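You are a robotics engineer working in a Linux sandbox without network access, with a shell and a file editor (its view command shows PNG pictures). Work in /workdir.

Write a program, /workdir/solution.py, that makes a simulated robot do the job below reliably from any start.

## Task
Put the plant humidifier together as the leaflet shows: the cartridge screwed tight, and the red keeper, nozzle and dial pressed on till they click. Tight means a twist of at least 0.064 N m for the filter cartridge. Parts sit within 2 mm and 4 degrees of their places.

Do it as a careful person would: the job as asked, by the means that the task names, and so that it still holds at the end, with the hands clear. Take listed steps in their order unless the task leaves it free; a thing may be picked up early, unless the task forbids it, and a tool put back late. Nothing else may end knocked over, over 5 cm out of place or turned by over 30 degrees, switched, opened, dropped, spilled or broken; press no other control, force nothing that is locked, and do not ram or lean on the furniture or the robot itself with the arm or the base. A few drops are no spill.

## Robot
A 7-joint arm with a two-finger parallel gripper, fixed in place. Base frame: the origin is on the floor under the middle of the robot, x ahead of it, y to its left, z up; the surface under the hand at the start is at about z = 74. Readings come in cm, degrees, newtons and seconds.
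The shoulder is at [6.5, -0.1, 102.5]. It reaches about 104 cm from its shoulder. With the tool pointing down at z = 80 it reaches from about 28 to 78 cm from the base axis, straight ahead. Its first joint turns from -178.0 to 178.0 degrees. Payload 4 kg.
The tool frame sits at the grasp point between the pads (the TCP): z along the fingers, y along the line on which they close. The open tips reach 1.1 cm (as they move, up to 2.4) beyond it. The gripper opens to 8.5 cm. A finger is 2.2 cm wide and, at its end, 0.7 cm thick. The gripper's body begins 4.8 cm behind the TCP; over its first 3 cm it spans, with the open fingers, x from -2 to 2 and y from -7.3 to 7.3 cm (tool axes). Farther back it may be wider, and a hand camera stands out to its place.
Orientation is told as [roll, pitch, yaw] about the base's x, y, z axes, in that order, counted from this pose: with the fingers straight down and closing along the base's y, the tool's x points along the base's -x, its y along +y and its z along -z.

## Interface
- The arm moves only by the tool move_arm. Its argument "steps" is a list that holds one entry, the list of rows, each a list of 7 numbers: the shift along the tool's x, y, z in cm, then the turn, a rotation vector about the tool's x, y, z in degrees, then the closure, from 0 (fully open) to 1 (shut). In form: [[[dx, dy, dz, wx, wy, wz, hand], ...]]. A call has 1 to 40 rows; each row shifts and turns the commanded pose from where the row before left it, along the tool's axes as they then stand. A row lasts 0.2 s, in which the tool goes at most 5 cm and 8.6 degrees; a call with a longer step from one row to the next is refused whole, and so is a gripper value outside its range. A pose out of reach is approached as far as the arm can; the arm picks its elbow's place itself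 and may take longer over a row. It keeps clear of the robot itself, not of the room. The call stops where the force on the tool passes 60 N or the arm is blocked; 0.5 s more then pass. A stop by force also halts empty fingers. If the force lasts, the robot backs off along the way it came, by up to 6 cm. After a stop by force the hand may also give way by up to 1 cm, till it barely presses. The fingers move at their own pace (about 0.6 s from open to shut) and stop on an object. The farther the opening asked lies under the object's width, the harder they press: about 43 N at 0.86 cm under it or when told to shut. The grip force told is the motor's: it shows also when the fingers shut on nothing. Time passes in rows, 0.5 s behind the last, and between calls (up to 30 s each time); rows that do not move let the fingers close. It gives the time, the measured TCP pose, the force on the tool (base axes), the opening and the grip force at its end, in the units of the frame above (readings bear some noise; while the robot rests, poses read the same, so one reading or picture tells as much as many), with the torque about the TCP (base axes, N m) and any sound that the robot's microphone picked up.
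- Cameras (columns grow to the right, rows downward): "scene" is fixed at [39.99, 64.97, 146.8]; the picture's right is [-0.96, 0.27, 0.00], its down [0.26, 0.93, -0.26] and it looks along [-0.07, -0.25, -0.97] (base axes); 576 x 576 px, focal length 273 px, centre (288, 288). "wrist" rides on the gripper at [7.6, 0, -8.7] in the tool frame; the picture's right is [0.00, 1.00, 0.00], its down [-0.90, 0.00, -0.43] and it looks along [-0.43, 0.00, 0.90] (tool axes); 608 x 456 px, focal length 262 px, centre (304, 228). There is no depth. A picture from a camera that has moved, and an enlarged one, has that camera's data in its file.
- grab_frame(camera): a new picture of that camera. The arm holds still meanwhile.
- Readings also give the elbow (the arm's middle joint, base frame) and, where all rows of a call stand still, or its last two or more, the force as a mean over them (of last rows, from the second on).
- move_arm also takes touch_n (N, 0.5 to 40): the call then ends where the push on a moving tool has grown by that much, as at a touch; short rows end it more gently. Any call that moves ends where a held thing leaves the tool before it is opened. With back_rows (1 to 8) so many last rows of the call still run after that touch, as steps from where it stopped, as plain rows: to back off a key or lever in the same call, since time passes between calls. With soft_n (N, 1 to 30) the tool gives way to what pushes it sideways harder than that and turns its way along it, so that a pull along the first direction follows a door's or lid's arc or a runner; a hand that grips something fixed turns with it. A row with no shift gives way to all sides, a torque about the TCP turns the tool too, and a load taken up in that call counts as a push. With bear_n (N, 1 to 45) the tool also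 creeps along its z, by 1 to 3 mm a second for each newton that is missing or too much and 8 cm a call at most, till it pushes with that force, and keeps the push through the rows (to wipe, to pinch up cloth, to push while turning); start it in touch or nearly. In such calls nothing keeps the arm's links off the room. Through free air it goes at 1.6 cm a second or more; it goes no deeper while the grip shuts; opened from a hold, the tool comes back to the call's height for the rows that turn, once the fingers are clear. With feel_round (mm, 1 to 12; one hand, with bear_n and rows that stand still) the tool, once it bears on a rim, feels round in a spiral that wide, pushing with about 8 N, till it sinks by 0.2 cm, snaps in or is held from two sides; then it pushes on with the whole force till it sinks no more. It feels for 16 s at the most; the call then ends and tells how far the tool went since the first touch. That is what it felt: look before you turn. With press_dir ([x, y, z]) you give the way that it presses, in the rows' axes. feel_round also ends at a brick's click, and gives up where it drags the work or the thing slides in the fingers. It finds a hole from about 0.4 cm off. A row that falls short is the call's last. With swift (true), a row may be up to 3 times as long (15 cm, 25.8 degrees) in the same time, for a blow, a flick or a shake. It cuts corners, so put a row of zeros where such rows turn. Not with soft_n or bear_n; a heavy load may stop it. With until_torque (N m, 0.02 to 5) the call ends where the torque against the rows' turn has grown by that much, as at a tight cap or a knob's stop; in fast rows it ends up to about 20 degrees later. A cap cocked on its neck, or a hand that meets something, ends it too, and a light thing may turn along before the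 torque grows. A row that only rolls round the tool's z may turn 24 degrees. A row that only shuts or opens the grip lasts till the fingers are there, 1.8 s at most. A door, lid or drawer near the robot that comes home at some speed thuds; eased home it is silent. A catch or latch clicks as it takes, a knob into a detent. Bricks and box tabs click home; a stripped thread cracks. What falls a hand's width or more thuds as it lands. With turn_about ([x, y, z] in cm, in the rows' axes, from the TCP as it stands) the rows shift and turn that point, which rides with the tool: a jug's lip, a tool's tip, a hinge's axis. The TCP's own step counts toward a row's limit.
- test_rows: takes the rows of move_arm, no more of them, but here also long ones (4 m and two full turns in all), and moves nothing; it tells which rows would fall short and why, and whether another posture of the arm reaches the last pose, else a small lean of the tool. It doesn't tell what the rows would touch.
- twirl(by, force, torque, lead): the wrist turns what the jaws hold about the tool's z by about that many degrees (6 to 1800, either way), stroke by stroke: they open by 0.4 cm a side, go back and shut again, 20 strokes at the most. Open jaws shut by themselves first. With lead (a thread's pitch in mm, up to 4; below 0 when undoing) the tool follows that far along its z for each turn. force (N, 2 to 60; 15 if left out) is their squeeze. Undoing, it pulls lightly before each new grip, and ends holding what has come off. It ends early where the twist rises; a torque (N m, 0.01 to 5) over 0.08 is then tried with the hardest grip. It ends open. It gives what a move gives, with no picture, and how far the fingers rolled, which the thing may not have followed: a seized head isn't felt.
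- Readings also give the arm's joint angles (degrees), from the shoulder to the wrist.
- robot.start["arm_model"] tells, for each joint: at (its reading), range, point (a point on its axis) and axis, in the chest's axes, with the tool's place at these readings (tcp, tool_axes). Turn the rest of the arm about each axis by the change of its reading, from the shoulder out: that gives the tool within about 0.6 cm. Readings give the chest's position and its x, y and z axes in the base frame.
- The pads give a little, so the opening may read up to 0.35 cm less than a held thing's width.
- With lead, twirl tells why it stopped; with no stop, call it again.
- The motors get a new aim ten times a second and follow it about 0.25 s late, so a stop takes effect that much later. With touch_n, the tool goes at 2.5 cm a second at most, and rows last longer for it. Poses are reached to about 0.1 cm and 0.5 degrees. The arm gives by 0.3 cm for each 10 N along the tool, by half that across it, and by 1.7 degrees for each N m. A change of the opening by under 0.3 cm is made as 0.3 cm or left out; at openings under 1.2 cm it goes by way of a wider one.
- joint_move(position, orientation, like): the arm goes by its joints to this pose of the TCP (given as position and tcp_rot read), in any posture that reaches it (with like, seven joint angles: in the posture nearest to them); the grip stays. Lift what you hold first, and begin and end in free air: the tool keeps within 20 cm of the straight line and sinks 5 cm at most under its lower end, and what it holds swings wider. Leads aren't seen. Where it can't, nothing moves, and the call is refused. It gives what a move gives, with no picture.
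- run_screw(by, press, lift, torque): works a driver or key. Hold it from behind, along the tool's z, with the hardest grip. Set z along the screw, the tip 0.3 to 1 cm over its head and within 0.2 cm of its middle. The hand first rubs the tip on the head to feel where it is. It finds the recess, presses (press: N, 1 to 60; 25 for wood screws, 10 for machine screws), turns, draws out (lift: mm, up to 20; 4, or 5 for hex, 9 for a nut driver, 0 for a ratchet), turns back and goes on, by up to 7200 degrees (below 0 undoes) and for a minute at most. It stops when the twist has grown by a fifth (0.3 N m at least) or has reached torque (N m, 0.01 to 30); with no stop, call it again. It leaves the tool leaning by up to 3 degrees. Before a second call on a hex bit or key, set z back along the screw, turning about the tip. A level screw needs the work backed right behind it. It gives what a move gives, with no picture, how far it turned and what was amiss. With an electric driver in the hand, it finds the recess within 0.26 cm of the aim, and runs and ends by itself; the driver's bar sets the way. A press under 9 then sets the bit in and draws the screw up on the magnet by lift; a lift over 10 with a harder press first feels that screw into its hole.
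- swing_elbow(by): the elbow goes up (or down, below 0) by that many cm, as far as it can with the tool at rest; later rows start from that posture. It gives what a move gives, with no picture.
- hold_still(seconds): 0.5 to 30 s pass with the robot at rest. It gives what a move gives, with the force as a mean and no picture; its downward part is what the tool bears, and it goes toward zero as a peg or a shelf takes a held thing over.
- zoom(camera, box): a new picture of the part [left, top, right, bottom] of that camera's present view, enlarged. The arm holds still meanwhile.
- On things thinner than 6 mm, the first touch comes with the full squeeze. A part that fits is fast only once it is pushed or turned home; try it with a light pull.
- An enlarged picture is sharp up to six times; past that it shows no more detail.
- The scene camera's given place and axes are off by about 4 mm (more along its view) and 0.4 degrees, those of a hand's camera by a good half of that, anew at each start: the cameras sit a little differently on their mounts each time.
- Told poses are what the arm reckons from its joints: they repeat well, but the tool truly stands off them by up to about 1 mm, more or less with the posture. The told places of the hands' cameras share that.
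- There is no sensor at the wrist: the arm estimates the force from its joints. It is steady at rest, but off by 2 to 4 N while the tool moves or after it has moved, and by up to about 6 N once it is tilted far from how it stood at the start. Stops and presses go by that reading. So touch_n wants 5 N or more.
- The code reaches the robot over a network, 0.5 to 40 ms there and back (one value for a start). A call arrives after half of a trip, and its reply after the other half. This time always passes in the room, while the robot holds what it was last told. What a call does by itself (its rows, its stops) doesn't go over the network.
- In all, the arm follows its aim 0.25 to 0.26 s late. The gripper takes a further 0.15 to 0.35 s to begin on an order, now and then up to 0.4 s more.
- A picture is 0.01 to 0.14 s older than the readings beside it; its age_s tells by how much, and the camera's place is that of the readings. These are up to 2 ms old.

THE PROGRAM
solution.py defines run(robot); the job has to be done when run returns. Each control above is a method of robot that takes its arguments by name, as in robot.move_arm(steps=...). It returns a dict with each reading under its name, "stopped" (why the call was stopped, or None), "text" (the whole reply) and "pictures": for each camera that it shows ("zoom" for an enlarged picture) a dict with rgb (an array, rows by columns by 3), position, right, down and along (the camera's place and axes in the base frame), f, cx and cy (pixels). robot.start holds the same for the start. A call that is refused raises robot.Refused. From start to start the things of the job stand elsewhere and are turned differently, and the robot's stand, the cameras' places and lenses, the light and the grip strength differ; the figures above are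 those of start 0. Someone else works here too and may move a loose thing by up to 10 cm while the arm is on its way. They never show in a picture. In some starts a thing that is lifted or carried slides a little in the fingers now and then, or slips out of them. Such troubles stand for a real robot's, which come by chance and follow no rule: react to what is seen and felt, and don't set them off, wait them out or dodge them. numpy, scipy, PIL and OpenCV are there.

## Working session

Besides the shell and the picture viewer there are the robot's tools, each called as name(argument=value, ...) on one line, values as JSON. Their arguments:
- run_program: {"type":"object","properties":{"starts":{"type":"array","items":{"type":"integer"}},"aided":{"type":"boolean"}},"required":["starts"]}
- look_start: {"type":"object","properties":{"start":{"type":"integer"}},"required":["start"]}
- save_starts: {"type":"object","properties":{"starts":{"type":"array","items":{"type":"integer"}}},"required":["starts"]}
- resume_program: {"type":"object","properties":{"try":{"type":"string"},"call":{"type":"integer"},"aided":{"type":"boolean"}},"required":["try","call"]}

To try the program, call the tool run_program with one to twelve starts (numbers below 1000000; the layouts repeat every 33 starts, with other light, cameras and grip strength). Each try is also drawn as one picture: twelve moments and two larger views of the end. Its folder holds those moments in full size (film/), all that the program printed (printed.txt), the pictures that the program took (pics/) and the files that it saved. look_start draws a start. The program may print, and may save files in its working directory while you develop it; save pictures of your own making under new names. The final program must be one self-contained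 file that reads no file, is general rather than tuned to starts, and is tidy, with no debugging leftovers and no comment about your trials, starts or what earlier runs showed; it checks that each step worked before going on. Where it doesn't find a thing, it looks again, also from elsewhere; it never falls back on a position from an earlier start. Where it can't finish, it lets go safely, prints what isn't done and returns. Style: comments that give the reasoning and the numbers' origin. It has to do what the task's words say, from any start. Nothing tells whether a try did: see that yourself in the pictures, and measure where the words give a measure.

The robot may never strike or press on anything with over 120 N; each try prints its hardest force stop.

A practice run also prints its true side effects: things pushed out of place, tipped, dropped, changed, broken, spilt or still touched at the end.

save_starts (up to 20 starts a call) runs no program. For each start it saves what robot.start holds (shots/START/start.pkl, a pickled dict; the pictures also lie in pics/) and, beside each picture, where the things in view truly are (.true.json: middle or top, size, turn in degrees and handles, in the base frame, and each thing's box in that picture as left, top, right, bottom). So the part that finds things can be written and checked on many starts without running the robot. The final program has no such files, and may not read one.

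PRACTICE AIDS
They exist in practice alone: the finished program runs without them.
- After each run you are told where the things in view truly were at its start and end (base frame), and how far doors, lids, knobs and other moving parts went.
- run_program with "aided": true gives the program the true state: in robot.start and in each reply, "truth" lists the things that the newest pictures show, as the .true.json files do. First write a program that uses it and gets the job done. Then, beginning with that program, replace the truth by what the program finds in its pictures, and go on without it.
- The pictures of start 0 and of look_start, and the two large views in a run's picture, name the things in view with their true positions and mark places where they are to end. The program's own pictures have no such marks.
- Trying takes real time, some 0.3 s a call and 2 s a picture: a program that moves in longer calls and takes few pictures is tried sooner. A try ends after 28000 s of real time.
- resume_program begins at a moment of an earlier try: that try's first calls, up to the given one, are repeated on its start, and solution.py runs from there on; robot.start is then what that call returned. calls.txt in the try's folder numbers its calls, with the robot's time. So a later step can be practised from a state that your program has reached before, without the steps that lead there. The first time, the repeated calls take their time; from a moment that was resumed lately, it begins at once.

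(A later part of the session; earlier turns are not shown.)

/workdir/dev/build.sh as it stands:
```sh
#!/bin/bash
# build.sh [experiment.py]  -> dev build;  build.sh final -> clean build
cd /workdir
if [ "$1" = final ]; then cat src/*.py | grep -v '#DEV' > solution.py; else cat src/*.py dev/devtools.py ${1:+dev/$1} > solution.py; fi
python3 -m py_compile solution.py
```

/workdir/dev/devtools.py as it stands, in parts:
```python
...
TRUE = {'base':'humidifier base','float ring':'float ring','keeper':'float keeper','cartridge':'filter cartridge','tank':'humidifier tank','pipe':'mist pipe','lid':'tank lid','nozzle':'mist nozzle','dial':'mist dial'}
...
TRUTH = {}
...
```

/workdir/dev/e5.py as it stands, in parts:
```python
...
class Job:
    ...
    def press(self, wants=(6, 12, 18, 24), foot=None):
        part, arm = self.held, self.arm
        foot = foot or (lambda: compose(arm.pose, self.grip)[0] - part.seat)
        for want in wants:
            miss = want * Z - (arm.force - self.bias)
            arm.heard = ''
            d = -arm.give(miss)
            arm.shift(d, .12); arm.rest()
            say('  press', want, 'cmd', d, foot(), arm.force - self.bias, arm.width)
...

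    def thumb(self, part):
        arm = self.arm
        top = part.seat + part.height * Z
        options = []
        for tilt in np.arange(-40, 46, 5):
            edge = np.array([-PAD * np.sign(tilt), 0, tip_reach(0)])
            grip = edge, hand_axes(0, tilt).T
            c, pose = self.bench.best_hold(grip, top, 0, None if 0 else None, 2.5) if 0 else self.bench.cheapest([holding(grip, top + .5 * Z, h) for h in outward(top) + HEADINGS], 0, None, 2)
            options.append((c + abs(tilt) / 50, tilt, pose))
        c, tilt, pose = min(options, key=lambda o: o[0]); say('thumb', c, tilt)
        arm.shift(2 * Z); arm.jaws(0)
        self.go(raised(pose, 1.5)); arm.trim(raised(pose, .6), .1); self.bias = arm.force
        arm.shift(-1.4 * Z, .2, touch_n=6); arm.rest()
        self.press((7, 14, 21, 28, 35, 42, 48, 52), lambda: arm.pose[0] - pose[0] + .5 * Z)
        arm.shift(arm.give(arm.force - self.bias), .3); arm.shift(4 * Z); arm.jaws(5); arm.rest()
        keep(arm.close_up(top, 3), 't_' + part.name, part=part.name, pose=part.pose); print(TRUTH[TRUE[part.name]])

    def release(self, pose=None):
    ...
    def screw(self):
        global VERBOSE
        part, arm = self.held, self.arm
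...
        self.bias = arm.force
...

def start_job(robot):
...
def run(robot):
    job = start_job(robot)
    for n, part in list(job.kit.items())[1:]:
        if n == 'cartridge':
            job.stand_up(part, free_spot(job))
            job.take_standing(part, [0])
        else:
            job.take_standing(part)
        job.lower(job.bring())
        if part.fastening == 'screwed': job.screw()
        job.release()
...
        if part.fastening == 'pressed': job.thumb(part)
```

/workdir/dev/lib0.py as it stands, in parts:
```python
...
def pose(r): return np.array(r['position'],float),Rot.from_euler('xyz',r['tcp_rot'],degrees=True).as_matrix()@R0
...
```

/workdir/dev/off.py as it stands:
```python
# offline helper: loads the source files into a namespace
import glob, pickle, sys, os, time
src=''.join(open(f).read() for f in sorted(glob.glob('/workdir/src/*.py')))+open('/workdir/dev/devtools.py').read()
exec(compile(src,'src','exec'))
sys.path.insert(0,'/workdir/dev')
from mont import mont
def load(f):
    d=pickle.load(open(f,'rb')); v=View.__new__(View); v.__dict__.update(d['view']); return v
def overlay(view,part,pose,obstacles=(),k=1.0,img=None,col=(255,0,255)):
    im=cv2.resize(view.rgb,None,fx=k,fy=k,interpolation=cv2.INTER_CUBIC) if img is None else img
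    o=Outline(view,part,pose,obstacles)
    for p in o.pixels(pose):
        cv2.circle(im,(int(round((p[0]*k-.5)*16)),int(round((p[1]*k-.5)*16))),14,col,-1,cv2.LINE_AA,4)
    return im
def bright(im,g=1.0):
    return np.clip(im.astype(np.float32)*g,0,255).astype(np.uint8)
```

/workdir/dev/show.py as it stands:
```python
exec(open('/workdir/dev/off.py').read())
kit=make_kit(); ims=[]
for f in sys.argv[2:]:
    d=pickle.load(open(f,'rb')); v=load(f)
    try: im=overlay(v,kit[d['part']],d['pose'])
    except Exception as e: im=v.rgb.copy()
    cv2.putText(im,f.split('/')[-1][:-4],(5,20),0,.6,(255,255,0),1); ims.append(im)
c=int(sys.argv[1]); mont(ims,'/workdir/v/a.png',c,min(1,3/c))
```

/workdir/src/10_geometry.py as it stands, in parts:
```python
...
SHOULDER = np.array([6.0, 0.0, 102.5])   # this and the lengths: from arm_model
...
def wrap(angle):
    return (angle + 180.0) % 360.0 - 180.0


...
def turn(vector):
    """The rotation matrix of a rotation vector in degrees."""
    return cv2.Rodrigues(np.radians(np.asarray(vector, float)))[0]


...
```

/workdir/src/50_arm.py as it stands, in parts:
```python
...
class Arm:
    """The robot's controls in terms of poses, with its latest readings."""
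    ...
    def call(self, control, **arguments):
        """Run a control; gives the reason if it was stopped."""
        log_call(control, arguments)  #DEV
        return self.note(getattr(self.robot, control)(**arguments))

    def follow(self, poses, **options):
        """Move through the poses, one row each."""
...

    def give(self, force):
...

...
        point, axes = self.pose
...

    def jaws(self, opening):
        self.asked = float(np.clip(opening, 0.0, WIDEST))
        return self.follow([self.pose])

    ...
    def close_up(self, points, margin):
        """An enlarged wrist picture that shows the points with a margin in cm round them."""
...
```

```bash
cd /workdir
python3 - <<'EOF'
s=open('src/50_arm.py').read()
i=s.index('    def give('); j=s.index('    def jaws(')
s=s[:i]+'''    def give(self, force):
        """How far the tool yields to a force: a little every way, and about shoulder and elbow."""
        levers = self.pose[0] - SHOULDER, self.pose[0] - self.reply["elbow"]
        return 0.03 * force + 1e-5 * sum(np.cross(np.cross(arm, force), arm) for arm in levers)

    def unwind(self):
        """Roll the last joint back from its stop, the hand being in free air."""
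        roll = self.reply["joint angles"][6] - np.clip(self.reply["joint angles"][6], -90, 90)
        point, axes = self.pose
        self.follow([(point, axes @ turn(Z * roll * share)) for share in np.linspace(0.1, 1, 10)])

'''+s[j:]
open('src/50_arm.py','w').write(s)
s=open('dev/e5.py').read()
s=s.replace("if 'click' in arm.heard: break","if 'snap' in arm.heard: break")
s=s.replace("        if part.fastening == 'pressed': job.press()\n","")
s=s.replace("(8, 16, 24, 32, 40, 46, 50)","(7, 14, 21, 28, 35, 42, 48, 52)")
s=s.replace("""        arm.call('twirl', by=1500, force=20, torque=.078, lead=1.5)
        print(arm.reply['joint angles'])
""","""        for i in range(4):
            if arm.call('twirl', by=900, force=20, torque=.078, lead=1.5): break
        self.bias = arm.force
        pickle.dump({n: p.pose for n, p in self.kit.items()}, open('state_screwed.pkl', 'wb'))
""")
s=s.replace("        job.release()\n","        job.release()\n        if part.fastening == 'screwed': job.arm.unwind()\n")
open('dev/e5.py','w').write(s)
EOF
dev/build.sh e5.py
```

```text
(no output)
```

run_program(starts=[0], aided=true)

```text
start 0: the program ran to its end; ended at 567 s after 338 calls; force stops 0; side effects: hu tank is still touched; picture: runs/010_start0/film.png
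truly, at the start (base frame, cm): humidifier base middle [35.5, 51.0, 77.0], turned -48.0 degrees; float ring middle [21.0, 43.7, 74.7], turned -84.0 degrees; humidifier tank middle [28.3, 64.7, 79.0], turned 41.0 degrees; mist pipe middle [64.3, 35.1, 81.5], turned 152.0 degrees; tank lid middle [45.0, 34.4, 75.4], turned 16.0 degrees; float keeper middle [21.9, 57.1, 74.7], turned 119.0 degrees; filter cartridge middle [40.3, 23.3, 75.3], turned 123.0 degrees; mist nozzle middle [53.3, 47.1, 75.3], turned -151.0 degrees; mist dial middle [69.9, 48.2, 74.9], turned -4.0 degrees; heat sink middle [6.4, 65.5, 75.5], turned 135.0 degrees; thumb knob middle [18.9, 69.5, 75.3], turned 135.0 degrees; heat sink middle [12.0, 71.1, 75.5], turned 135.0 degrees; light module middle [-1.8, 64.9, 74.9], turned 135.0 degrees; lamp shade middle [17.3, 76.7, 76.2], turned 135.0 degrees; thumb knob middle [24.2, 74.8, 75.3], turned 135.0 degrees
truly, at the end (base frame, cm): humidifier base middle [35.5, 50.9, 77.0], turned -49.0 degrees; humidifier tank middle [37.4, 52.5, 83.4], turned 31.0 degrees; mist pipe middle [37.4, 52.5, 84.9], turned 175.0 degrees; tank lid middle [37.4, 52.5, 89.1], turned 36.0 degrees; mist nozzle middle [41.2, 71.9, 75.3], turned -173.0 degrees; mist dial middle [30.7, 46.8, 77.8], turned -24.0 degrees; thumb knob middle [18.9, 69.5, 75.3], turned 135.0 degrees; thumb knob middle [24.2, 74.8, 75.3], turned 135.0 degrees; heat sink middle [12.0, 71.1, 75.5], turned 135.0 degrees; heat sink middle [6.4, 65.5, 75.5], turned 135.0 degrees; lamp shade middle [17.3, 76.7, 76.2], turned 135.0 degrees; humidifier leaflet middle [58.5, 72.1, 87.3], turned -43.0 degrees; lamp shade middle [22.6, 82.0, 76.2], turned 135.0 degrees; light module middle [-1.8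, 64.9, 74.9], turned 135.0 degrees
 -50.00
take nozzle 0.23 0 0.00
  measure nozzle [-0.02  0.09  0.  ] [0. 0. 0.] 0.50 vs truth [-0.02  0.09  0.09]
  took nozzle 3.36 37.40 miss [0.   0.02 0.07] [0.7 0.3 1.4]
bring nozzle 0.23 0.00
  peek 4 0 0
  grip nozzle [ 0.02 -0.04  2.63] change [ 0.03 -0.03 -0.14] [ 0.82 -0.83  0.01] 0.62 w 3.36
  measure pipe [-0.03 -0.    0.  ] [0. 0. 0.] 0.81 vs truth [-0.08  0.06  0.09]
  above [-0.02 -0.01  1.27] [0.3 0.7 0.8]
  down [0.02 0.09 0.78] [-0.4 -0.1  2.4] True
   < 445.4 [37.38, 52.63, 94.92] [-0.2, -1.3, -120.9] F [-0.1, 0.72, 2.53] M [-0.01, -0.02, 0.05] w 4.07 0.0 ['heard: thud']
  released nozzle [74.0, 76.7] tilt 0 [-15.46 -12.42  -0.05] base [37.34 52.44 74.  ] -50.00
thumb 0.33 0
  press 7 cmd [-0.04 -0.13 -0.61] [ 0.   -0.17 -0.94] [ 0.6 -0.4 -0.9] 0.00
  press 14 cmd [-0.05 -0.24 -1.15] [-0.08 -0.36 -1.86] [ 0.7 -0.6  2.3] 0.00
  press 21 cmd [-0.07 -0.31 -1.43] [-0.06 -0.38 -1.88] [-0.5 -0.9 19.6] 0.00
  press 28 cmd [-0.08 -0.16 -0.66] [-0.06 -0.43 -1.84] [ 0.1 -0.3 26.9] 0.00
  press 35 cmd [-0.05 -0.14 -0.63] [-0.08 -0.52 -1.87] [-0.3 -0.1 34.5] 0.00
  press 42 cmd [-0.08 -0.11 -0.58] [-0.07 -0.55 -1.87] [-0.7  0.  42.1] 0.00
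  press 48 cmd [-0.1  -0.07 -0.46] [-0.12 -0.55 -1.88] [ 0.4 -0.3 48.1] 0.00
  press 52 cmd [ 0.01 -0.08 -0.3 ] [-0.12 -0.6  -1.88] [-0.1  0.  51.2] 0.00
{'name': 'mist nozzle', 'centre': [41.2, 71.9, 75.3], 'size': [3.4, 3.4, 2.7], 'yaw': -173.0, 'tilt': 0, 'foot_top_z': [74.0, 76.7]}
take dial 0.77 20 0.00
  measure dial [-0.05  0.1   0.  ] [0. 0. 0.] 0.53 vs truth [-0.05  0.1   0.09]
  took dial 2.60 38.70 miss [0.01 0.01 0.09] [ 0.4 -0.5  0.4]
bring dial 0.39 -45.23
  peek 4 0 0
  grip dial [-0.64 -0.03  2.91] change [ 0.12 -0.02 -0.1 ] [ 0.96 -1.27  0.01] 0.79 w 2.60
  measure base [-0.06  0.11  0.  ] [ 0.    0.   -1.06] 0.53 vs truth [-0.02  0.25  0.09]
  above [ 0.02 -0.04  1.39] [ 0.8 -0.3  0. ]
  down [0.04 0.03 0.46] [-0.1 -0.1  1.7] True
  released dial [76.9, 78.8] tilt 0 [8.85 0.07 3.  ] base [37.34 52.44 74.  ] -50.00
thumb 0.57 10
  press 7 cmd [-0.04 -0.13 -0.44] [ 0.01 -0.02  0.33] [0.4 0.8 5.9] 0.00
  press 14 cmd [-0.04 -0.15 -0.52] [ 0.03 -0.01  0.32] [-0.1  0.4 13.4] 0.00
   < 560.1 [30.72, 47.47, 81.25] [0.3, 11.0, -102.3] F [0.9, 0.4, 19.6] M [0.03, 0.11, -0.02] w 0.0 32.7 ['heard: snap']
  press 21 cmd [-0.08 -0.16 -0.5 ] [-0.03 -0.03  0.22] [ 0.8  0.8 19.4] 0.00
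{'name': 'mist dial', 'centre': [30.7, 46.8, 77.8], 'size': [2.6, 2.6, 1.8], 'yaw': -24.0, 'tilt': 0, 'foot_top_z': [76.8, 78.7]}
```

```bash
cd /workdir; cut -c1-250 $(ls -d runs/*_start0 | tail -1)/printed.txt | tail -n +20 | head -n -12
```

```text
  peek 2 0 0
  grip keeper [-0.23 -0.03  2.95] change [-0.02 -0.01  0.  ] [-0.01  0.   -0.  ] 0.76 w 1.36
  measure base [0.01 0.02 0.  ] [0.   0.   0.23] 0.63 vs truth [-0.07  0.04  0.09]
  above [0.02 0.03 1.21] [0.2 0.4 0.4]
  down [0.   0.04 0.13] [0.7 0.1 0.8] True
  released keeper [79.3, 80.7] tilt 0 [ 0.02 -3.24  5.3 ] base [37.28 52.61 74.  ] -48.00
thumb 0.33 0
  press 7 cmd [-0.12 -0.15 -0.51] [-0.08  0.03  0.07] [-0.2 -0.1  6.4] 0.00
   < 119.2 [35.0, 55.0, 83.03] [-0.2, 0.5, -117.8] F [0.1, -0.3, 12.7] M [0.19, -0.1, -0.03] w 0.0 32.8 ['heard: snap']
  press 14 cmd [-0.1  -0.17 -0.59] [-0.07 -0.02 -0.05] [-0.3 -0.2 12.6] 0.00
{'name': 'float keeper', 'centre': [35.1, 55.0, 79.9], 'size': [1.4, 1.4, 1.4], 'yaw': 91.0, 'tilt': 0, 'foot_top_z': [79.2, 80.6]}
stand 0.11 1 -50
  measure cartridge [ 0.21 -0.14  0.  ] [0.48 0.   0.  ] 0.48 vs truth [ 0.21 -0.14  0.09]
  took cartridge 2.60 37.50 miss [-0.05 -0.09 -0.01] [-1.1  0.1  0.3]
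  elbow [108.3, 50.2, 45.9, 140.4, -0.8, -24.3, -58.4] [86.4, 41.9, 14.5, 139.7, -42.7, -33.9, -12.2] [ 76.09  41.53   0.   139.2  -52.08 -40.84  -0.89]
  grip cartridge [-0.79 -0.05  3.16] change [0.07 0.04 0.06] [-0.   -0.26  0.  ] 0.57 w 2.60
  down [ 0.01 -0.    0.22] [ 0.2 -0.4 -0.4] True
  released cartridge [74.0, 77.2] tilt 0 [15.35  9.6   0.  ] base [37.28 52.61 74.  ] -48.00
take cartridge 0.26 0 0.00
  measure cartridge [ 0.02 -0.01  0.  ] [0. 0. 0.] 0.63 vs truth [-0.01  0.09  0.09]
  took cartridge 2.55 34.10 miss [-0.02 -0.01  0.05] [-0.5  0.2  0.6]
bring cartridge 0.25 75.01
  peek 2 0 2
  grip cartridge [-0.02 -0.02  4.59] change [-0.05 -0.03  0.03] [ 0.15 -0.11  0.  ] 0.63 w 2.55
  measure base [0.02 0.01 0.  ] [0.   0.   0.03] 0.58 vs truth [-0.05  0.05  0.09]
  above [ 0.01 -0.01  1.41] [ 0.1  0.3 -0.1]
  down [-0.01 -0.02  0.49] [-0.4 -0.2  1. ] True
   < 253.6 [39.43, 50.15, 82.19] [0.2, 0.0, 131.1] F [1.04, -1.75, -0.76] M [0.41, 0.04, -0.14] w 3.84 0.1 ['fingers rolled: 900.0', 'strokes: 6']
   < 280.2 [39.38, 50.14, 82.22] [0.8, -0.4, -160.7] F [0.53, -0.46, -0.23] M [0.29, 0.08, -0.02] w 3.84 0.1 ['fingers rolled: 148.0', 'strokes: 3', 'stopped: the twist at the wrist rose to the torque asked for']
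  released cartridge [77.4, 80.6] tilt 0 [-0.01  3.2   3.4 ] base [37.34 52.44 74.  ] -50.00
take tank 0.05 5 0.00
  measure tank [-0.02  0.07  0.  ] [0. 0. 0.] 0.81 vs truth [-0.02  0.07  0.09]
  took tank 3.47 37.40 miss [0.01 0.05 0.02] [-0.1 -0.9 -0.1]
bring tank 0.00 -0.07
  peek 8 0 0
  grip tank [-0.89  0.04 10.16] change [-0.02 -0.03  0.01] [ 0.09 -0.03 -0.  ] 0.73 w 3.47
  measure base [ 0.14 -0.08  0.  ] [ 0.    0.   -0.04] 0.70 vs truth [0.04 0.14 0.09]
  above [0.02 0.05 1.31] [-0.1  0.5 -1.1]
  down [ 0.03 -0.01  0.12] [ 0.  -1.1  2. ] True
  released tank [78.4, 88.4] tilt 0 [-0.08 -0.    4.4 ] base [37.34 52.44 74.  ] -50.00
take pipe 0.09 5 0.00
  measure pipe [-0.01  0.06  0.  ] [0. 0. 0.] 0.83 vs truth [-0.01  0.06  0.09]
  took pipe 2.71 38.30 miss [-0.01  0.04  0.  ] [1.5 0.4 1. ]
bring pipe 0.00 -0.06
  peek 4 0 0
  grip pipe [-1.29 -0.01 14.16] change [-0.04 -0.08 -0.03] [-0.04  0.07  0.  ] 0.63 w 2.71
  measure tank [0.03 0.04 0.  ] [0. 0. 0.] 0.71 vs truth [0.01 0.12 0.09]
  above [ 0.11 -0.    7.81] [ 0.7 -0.9  0.4]
  down [ 0.08 -0.    7.29] [-0.1  1.  -0.5] True
  released pipe [77.4, 92.4] tilt 0 [-0.01 -0.07  3.4 ] base [37.34 52.44 74.  ] -50.00
take lid 0.16 0 0.00
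  measure lid [-0.   0.1  0. ] [0. 0. 0.] 0.81 vs truth [-0.    0.1   0.09]
  took lid 4.21 37.00 miss [-0.02  0.03  0.05] [0.5 0.1 0.7]
bring lid 0.17 -0.04
  peek 8 0 0
  grip lid [ 0.   -0.02  3.66] change [ 0.   -0.06  0.01] [ 0.03 -0.03 -0.  ] 0.66 w 4.21
  measure pipe [-0.06 -0.07  0.  ] [0. 0. 0.] 0.87 vs truth [0.05 0.06 0.09]
  above [-0.03  0.01  8.01] [ 0.  -1.3  0.3]
  down [-0.03 -0.01  0.01] [0.9 0.9 0.4] True
  released lid [87.7, 90.5] tilt 0 [-0.08 -0.   13.7 ] base [37.34 52.44 74.  ] -50.00
take nozzle 0.23 0 0.00
  measure nozzle [-0.02  0.09  0.  ] [0. 0. 0.] 0.50 vs truth [-0.02  0.09  0.09]
  took nozzle 3.36 37.40 miss [0.   0.02 0.07] [0.7 0.3 1.4]
bring nozzle 0.23 0.00
  peek 4 0 0
  grip nozzle [ 0.02 -0.04  2.63] change [ 0.03 -0.03 -0.14] [ 0.82 -0.83  0.01] 0.62 w 3.36
  measure pipe [-0.03 -0.    0.  ] [0. 0. 0.] 0.81 vs truth [-0.08  0.06  0.09]
  above [-0.02 -0.01  1.27] [0.3 0.7 0.8]
  down [0.02 0.09 0.78] [-0.4 -0.1  2.4] True
   < 445.4 [37.38, 52.63, 94.92] [-0.2, -1.3, -120.9] F [-0.1, 0.72, 2.53] M [-0.01, -0.02, 0.05] w 4.07 0.0 ['heard: thud']
  released nozzle [74.0, 76.7] tilt 0 [-15.46 -12.42  -0.05] base [37.34 52.44 74.  ] -50.00
thumb 0.33 0
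  press 7 cmd [-0.04 -0.13 -0.61] [ 0.   -0.17 -0.94] [ 0.6 -0.4 -0.9] 0.00
  press 14 cmd [-0.05 -0.24 -1.15] [-0.08 -0.36 -1.86] [ 0.7 -0.6  2.3] 0.00
  press 21 cmd [-0.07 -0.31 -1.43] [-0.06 -0.38 -1.88] [-0.5 -0.9 19.6] 0.00
  press 28 cmd [-0.08 -0.16 -0.66] [-0.06 -0.43 -1.84] [ 0.1 -0.3 26.9] 0.00
  press 35 cmd [-0.05 -0.14 -0.63] [-0.08 -0.52 -1.87] [-0.3 -0.1 34.5] 0.00
  press 42 cmd [-0.08 -0.11 -0.58] [-0.07 -0.55 -1.87] [-0.7  0.  42.1] 0.00
  press 48 cmd [-0.1  -0.07 -0.46] [-0.12 -0.55 -1.88] [ 0.4 -0.3 48.1] 0.00
  press 52 cmd [ 0.01 -0.08 -0.3 ] [-0.12 -0.6  -1.88] [-0.1  0.  51.2] 0.00
{'name': 'mist nozzle', 'centre': [41.2, 71.9, 75.3], 'size': [3.4, 3.4, 2.7], 'yaw': -173.0, 'tilt': 0, 'foot_top_z': [74.0, 76.7]}
take dial 0.77 20 0.00
  measure dial [-0.05  0.1   0.  ] [0. 0. 0.] 0.53 vs truth [-0.05  0.1   0.09]
  took dial 2.60 38.70 miss [0.01 0.01 0.09] [ 0.4 -0.5  0.4]
bring dial 0.39 -45.23
```

```bash
cd /workdir
ls runs/010_start0 | tr '\n' ' '; python3 dev/show.py 3 runs/010_start0/k0*_g_pipe* runs/010_start0/k02[0-9]_m_tank* runs/010_start0/k0*_g_nozzle* $(ls runs/010_start0/k0*_m_pipe* | tail -1) runs/010_start0/k0*_r_nozzle*  runs/010_start0/k0*_g_dial* $(ls runs/010_start0/k0*_m_base* | tail -1) runs/010_start0/k0*_t_dial* runs/010_start0/k0*_g_tank*
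```

```text
calls.txt film film.png k001_m_float_ring.pkl k002_g_float_ring.pkl k003_m_base.pkl k004_r_float_ring.pkl k005_m_keeper.pkl k006_g_keeper.pkl k007_m_base.pkl k008_r_keeper.pkl k009_t_keeper.pkl k010_m_cartridge.pkl k011_g_cartridge.pkl k012_r_cartridge.pkl k013_m_cartridge.pkl k014_g_cartridge.pkl k015_m_base.pkl k016_r_cartridge.pkl k017_m_tank.pkl k018_g_tank.pkl k019_m_base.pkl k020_r_tank.pkl k021_m_pipe.pkl k022_g_pipe.pkl k023_m_tank.pkl k024_r_pipe.pkl k025_m_lid.pkl k026_g_lid.pkl k027_m_pipe.pkl k028_r_lid.pkl k029_m_nozzle.pkl k030_g_nozzle.pkl k031_m_pipe.pkl k032_r_nozzle.pkl k033_t_nozzle.pkl k034_m_dial.pkl k035_g_dial.pkl k036_m_base.pkl k037_r_dial.pkl k038_t_dial.pkl pics printed.txt solution.py state_screwed.pkl 
```

View /workdir/v/a.png

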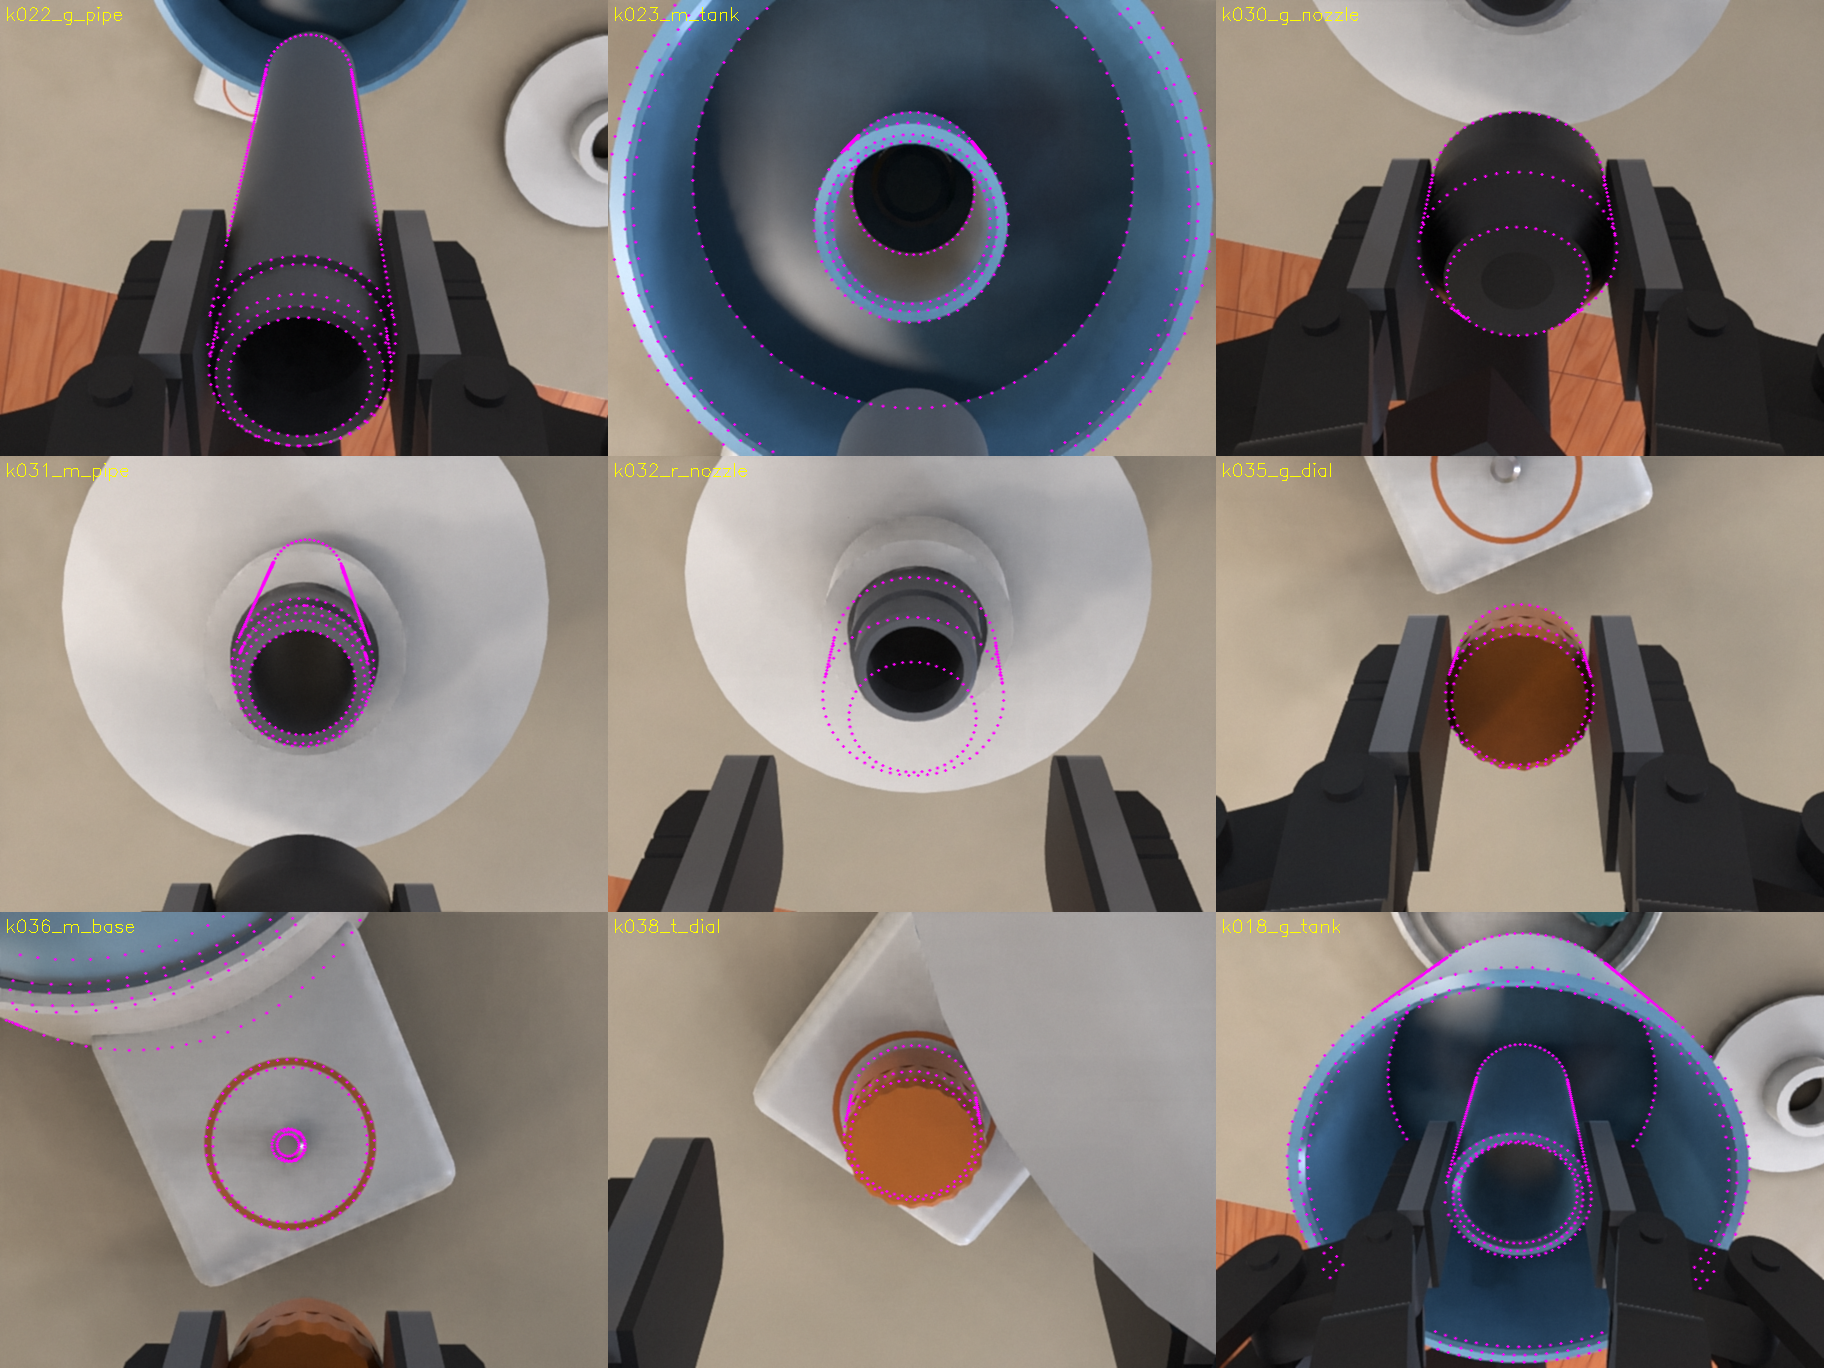

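```bash
cd /workdir && grep -n twirl runs/010_start0/calls.txt; grep mount runs/010_start0/printed.txt; awk '$2>425 && $2<450' runs/010_start0/calls.txt | tr '\n' ';'
cat > dev/e6.py <<'EOF'
def run(robot):
    robot.start.setdefault('pictures', {}); robot.start['pictures']['wrist'] = dict(f=261.7, cx=304., cy=228.)
    arm = Arm(robot)
    def state(tag):
        arm.close_up(arm.pose[0] - 3 * Z, 6)
        c, b = TRUTH[TRUE['cartridge']], TRUTH[TRUE['base']]
        print(tag, 'cart-base', wrap(c['yaw'] - b['yaw']), 'base', b['yaw'], c['foot_top_z'], 'j7', arm.reply['joint angles'][6])
    state('start')
    for torque, force in ((.04, 20), (.06, 20), (.078, 20), (.1, 30), (.12, 30), (.15, 40), (.2, 40), (.3, 40)):
        arm.call('twirl', by=60, force=force, torque=torque, lead=1.5)
        state(torque)
EOF
dev/build.sh e6.py
```

```text
132:132 253.6 s twirl
133:133 280.2 s twirl
  mount [ 0.14 -0.03  0.21] [-0.17  0.05 -0.  ] base [-0.03  0.08  0.09] resid [-0.03 -0.03  0.06 -0.    0.01 -0.06  0.01  0.03  0.02  0.02 -0.01 -0.04]
237 425.1 s move_arm;238 426.4 s hold_still;239 427.5 s move_arm;240 432.5 s move_arm;241 433.7 s hold_still;242 433.8 s zoom;243 433.9 s zoom;244 436.0 s move_arm;245 437.2 s hold_still;246 437.9 s move_arm;247 439.2 s hold_still;248 439.9 s move_arm;249 441.1 s hold_still;250 443.0 s move_arm;251 444.2 s hold_still;252 445.4 s move_arm;253 446.6 s hold_still;254 448.1 s move_arm;255 449.4 s hold_still;256 449.4 s zoom;
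```

resume_program(try="010_start0", call=133, aided=true)

```text
start 0: the program ran to its end; ended at 373 s after 17 calls; force stops 0; side effects: none; picture: runs/011_start0/film.png
truly, at the start (base frame, cm): humidifier base middle [35.5, 51.0, 77.0], turned -48.0 degrees; float ring middle [21.0, 43.7, 74.7], turned -84.0 degrees; humidifier tank middle [28.3, 64.7, 79.0], turned 41.0 degrees; mist pipe middle [64.3, 35.1, 81.5], turned 152.0 degrees; tank lid middle [45.0, 34.4, 75.4], turned 16.0 degrees; float keeper middle [21.9, 57.1, 74.7], turned 119.0 degrees; filter cartridge middle [40.3, 23.3, 75.3], turned 123.0 degrees; mist nozzle middle [53.3, 47.1, 75.3], turned -151.0 degrees; mist dial middle [69.9, 48.2, 74.9], turned -4.0 degrees; heat sink middle [6.4, 65.5, 75.5], turned 135.0 degrees; thumb knob middle [18.9, 69.5, 75.3], turned 135.0 degrees; heat sink middle [12.0, 71.1, 75.5], turned 135.0 degrees; light module middle [-1.8, 64.9, 74.9], turned 135.0 degrees; lamp shade middle [17.3, 76.7, 76.2], turned 135.0 degrees; thumb knob middle [24.2, 74.8, 75.3], turned 135.0 degrees
truly, at the end (base frame, cm): humidifier base middle [41.7, 53.7, 77.0], turned -168.0 degrees; float ring middle [45.3, 52.1, 78.1], turned -149.0 degrees; humidifier tank middle [28.3, 64.7, 79.0], turned 41.0 degrees; mist pipe middle [64.3, 35.1, 81.5], turned 152.0 degrees; tank lid middle [45.0, 34.4, 75.4], turned 16.0 degrees; float keeper middle [45.4, 52.0, 79.9], turned -29.0 degrees; filter cartridge middle [39.1, 50.7, 79.0], turned 161.0 degrees; mist nozzle middle [53.3, 47.1, 75.3], turned -151.0 degrees; mist dial middle [69.9, 48.2, 74.9], turned -4.0 degrees; humidifier leaflet middle [58.5, 72.1, 87.3], turned -43.0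 degrees; thumb knob middle [18.9, 69.5, 75.3], turned 135.0 degrees; thumb knob middle [24.2, 74.8, 75.3], turned 135.0 degrees; lamp shade middle [17.3, 76.7, 76.2], turned 135.0 degrees; heat sink middle [12.0, 71.1, 75.5], turned 135.0 degrees; lamp shade middle [22.6, 82.0, 76.2], turned 135.0 degrees; heat sink middle [6.4, 65.5, 75.5], turned 135.0 degrees
   < 280.2 [39.38, 50.16, 82.21] [0.8, -0.4, -160.7] F [0.53, -0.46, -0.23] M [0.29, 0.08, -0.02] w 3.84 0.1 ['fingers rolled: 148.0', 'strokes: 3', 'stopped: the twist at the wrist rose to the torque asked for']
start cart-base -22.0 base -50.0 [77.4, 80.6] j7 -36.3
   < 291.6 [39.38, 50.16, 82.23] [0.8, -0.4, -161.4] F [0.94, 0.48, -0.68] M [0.07, 0.15, -0.04] w 3.84 0.0 ['fingers rolled: 1.0', 'strokes: 2', 'stopped: the twist at the wrist rose to the torque asked for']
0.04 cart-base -24.0 base -50.0 [77.4, 80.6] j7 -36.9
   < 303.3 [39.38, 50.17, 82.24] [0.8, -0.5, -162.8] F [0.26, -0.95, 0.23] M [0.28, 0.01, -0.08] w 3.84 0.1 ['fingers rolled: 1.0', 'strokes: 2', 'stopped: the twist at the wrist rose to the torque asked for']
0.06 cart-base -27.0 base -49.0 [77.4, 80.6] j7 -38.1
   < 314.7 [39.38, 50.17, 82.25] [0.7, -0.4, -163.4] F [0.18, -0.66, -0.26] M [0.09, 0.14, -0.05] w 3.84 0.1 ['fingers rolled: 1.0', 'strokes: 2', 'stopped: the twist at the wrist rose to the torque asked for']
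0.078 cart-base -25.0 base -53.0 [77.4, 80.6] j7 -38.6
   < 326.6 [39.35, 50.13, 82.28] [0.7, -0.5, -166.8] F [0.56, -0.73, -0.01] M [0.25, 0.03, -0.21] w 3.84 0.0 ['fingers rolled: 2.0', 'strokes: 2', 'stopped: the twist at the wrist rose to the torque asked for']
0.1 cart-base -28.0 base -55.0 [77.4, 80.6] j7 -41.5
   < 338.9 [39.37, 50.12, 82.29] [0.6, -0.6, -174.6] F [0.1, 0.26, -0.67] M [0.1, 0.01, 0.01] w 3.84 0.1 ['fingers rolled: 2.0', 'strokes: 2', 'stopped: the twist at the wrist rose to the torque asked for']
0.12 cart-base -29.0 base -63.0 [77.4, 80.6] j7 -48.1
   < 351.3 [39.33, 50.12, 82.29] [0.7, -0.7, 176.2] F [0.68, 0.1, -0.69] M [0.23, 0.0, -0.04] w 3.84 0.1 ['fingers rolled: 2.0', 'strokes: 2', 'stopped: the twist at the wrist rose to the torque asked for']
0.15 cart-base -30.0 base -72.0 [77.4, 80.6] j7 -56.0
   < 365.7 [39.3, 50.22, 82.32] [0.5, -0.7, 165.3] F [0.11, -0.61, 0.3] M [0.17, 0.12, -0.14] w 3.84 0.1 ['fingers rolled: 27.0', 'strokes: 2', 'stopped: the twist at the wrist rose to the torque asked for']
0.2 cart-base -30.0 base -109.0 [77.4, 80.6] j7 -65.3
   < 372.7 [39.2, 50.51, 82.3] [0.8, -0.1, 105.1] F [0.52, -0.66, -0.93] M [0.15, 0.18, -0.19] w 3.84 0.1 ['fingers rolled: 60.0', 'strokes: 1']
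0.3 cart-base -31.0 base -168.0 [77.4, 80.6] j7 -118.8
```

```bash
cd /workdir; cut -c1-250 $(ls -d runs/*_start0* | tail -1)/printed.txt
```

```text
   < 280.2 [39.38, 50.16, 82.21] [0.8, -0.4, -160.7] F [0.53, -0.46, -0.23] M [0.29, 0.08, -0.02] w 3.84 0.1 ['fingers rolled: 148.0', 'strokes: 3', 'stopped: the twist at the wrist rose to the torque asked for']
start cart-base -22.0 base -50.0 [77.4, 80.6] j7 -36.3
   < 291.6 [39.38, 50.16, 82.23] [0.8, -0.4, -161.4] F [0.94, 0.48, -0.68] M [0.07, 0.15, -0.04] w 3.84 0.0 ['fingers rolled: 1.0', 'strokes: 2', 'stopped: the twist at the wrist rose to the torque asked for']
0.04 cart-base -24.0 base -50.0 [77.4, 80.6] j7 -36.9
   < 303.3 [39.38, 50.17, 82.24] [0.8, -0.5, -162.8] F [0.26, -0.95, 0.23] M [0.28, 0.01, -0.08] w 3.84 0.1 ['fingers rolled: 1.0', 'strokes: 2', 'stopped: the twist at the wrist rose to the torque asked for']
0.06 cart-base -27.0 base -49.0 [77.4, 80.6] j7 -38.1
   < 314.7 [39.38, 50.17, 82.25] [0.7, -0.4, -163.4] F [0.18, -0.66, -0.26] M [0.09, 0.14, -0.05] w 3.84 0.1 ['fingers rolled: 1.0', 'strokes: 2', 'stopped: the twist at the wrist rose to the torque asked for']
0.078 cart-base -25.0 base -53.0 [77.4, 80.6] j7 -38.6
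   < 326.6 [39.35, 50.13, 82.28] [0.7, -0.5, -166.8] F [0.56, -0.73, -0.01] M [0.25, 0.03, -0.21] w 3.84 0.0 ['fingers rolled: 2.0', 'strokes: 2', 'stopped: the twist at the wrist rose to the torque asked for']
0.1 cart-base -28.0 base -55.0 [77.4, 80.6] j7 -41.5
   < 338.9 [39.37, 50.12, 82.29] [0.6, -0.6, -174.6] F [0.1, 0.26, -0.67] M [0.1, 0.01, 0.01] w 3.84 0.1 ['fingers rolled: 2.0', 'strokes: 2', 'stopped: the twist at the wrist rose to the torque asked for']
0.12 cart-base -29.0 base -63.0 [77.4, 80.6] j7 -48.1
   < 351.3 [39.33, 50.12, 82.29] [0.7, -0.7, 176.2] F [0.68, 0.1, -0.69] M [0.23, 0.0, -0.04] w 3.84 0.1 ['fingers rolled: 2.0', 'strokes: 2', 'stopped: the twist at the wrist rose to the torque asked for']
0.15 cart-base -30.0 base -72.0 [77.4, 80.6] j7 -56.0
   < 365.7 [39.3, 50.22, 82.32] [0.5, -0.7, 165.3] F [0.11, -0.61, 0.3] M [0.17, 0.12, -0.14] w 3.84 0.1 ['fingers rolled: 27.0', 'strokes: 2', 'stopped: the twist at the wrist rose to the torque asked for']
0.2 cart-base -30.0 base -109.0 [77.4, 80.6] j7 -65.3
   < 372.7 [39.2, 50.51, 82.3] [0.8, -0.1, 105.1] F [0.52, -0.66, -0.93] M [0.15, 0.18, -0.19] w 3.84 0.1 ['fingers rolled: 60.0', 'strokes: 1']
0.3 cart-base -31.0 base -168.0 [77.4, 80.6] j7 -118.8
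```

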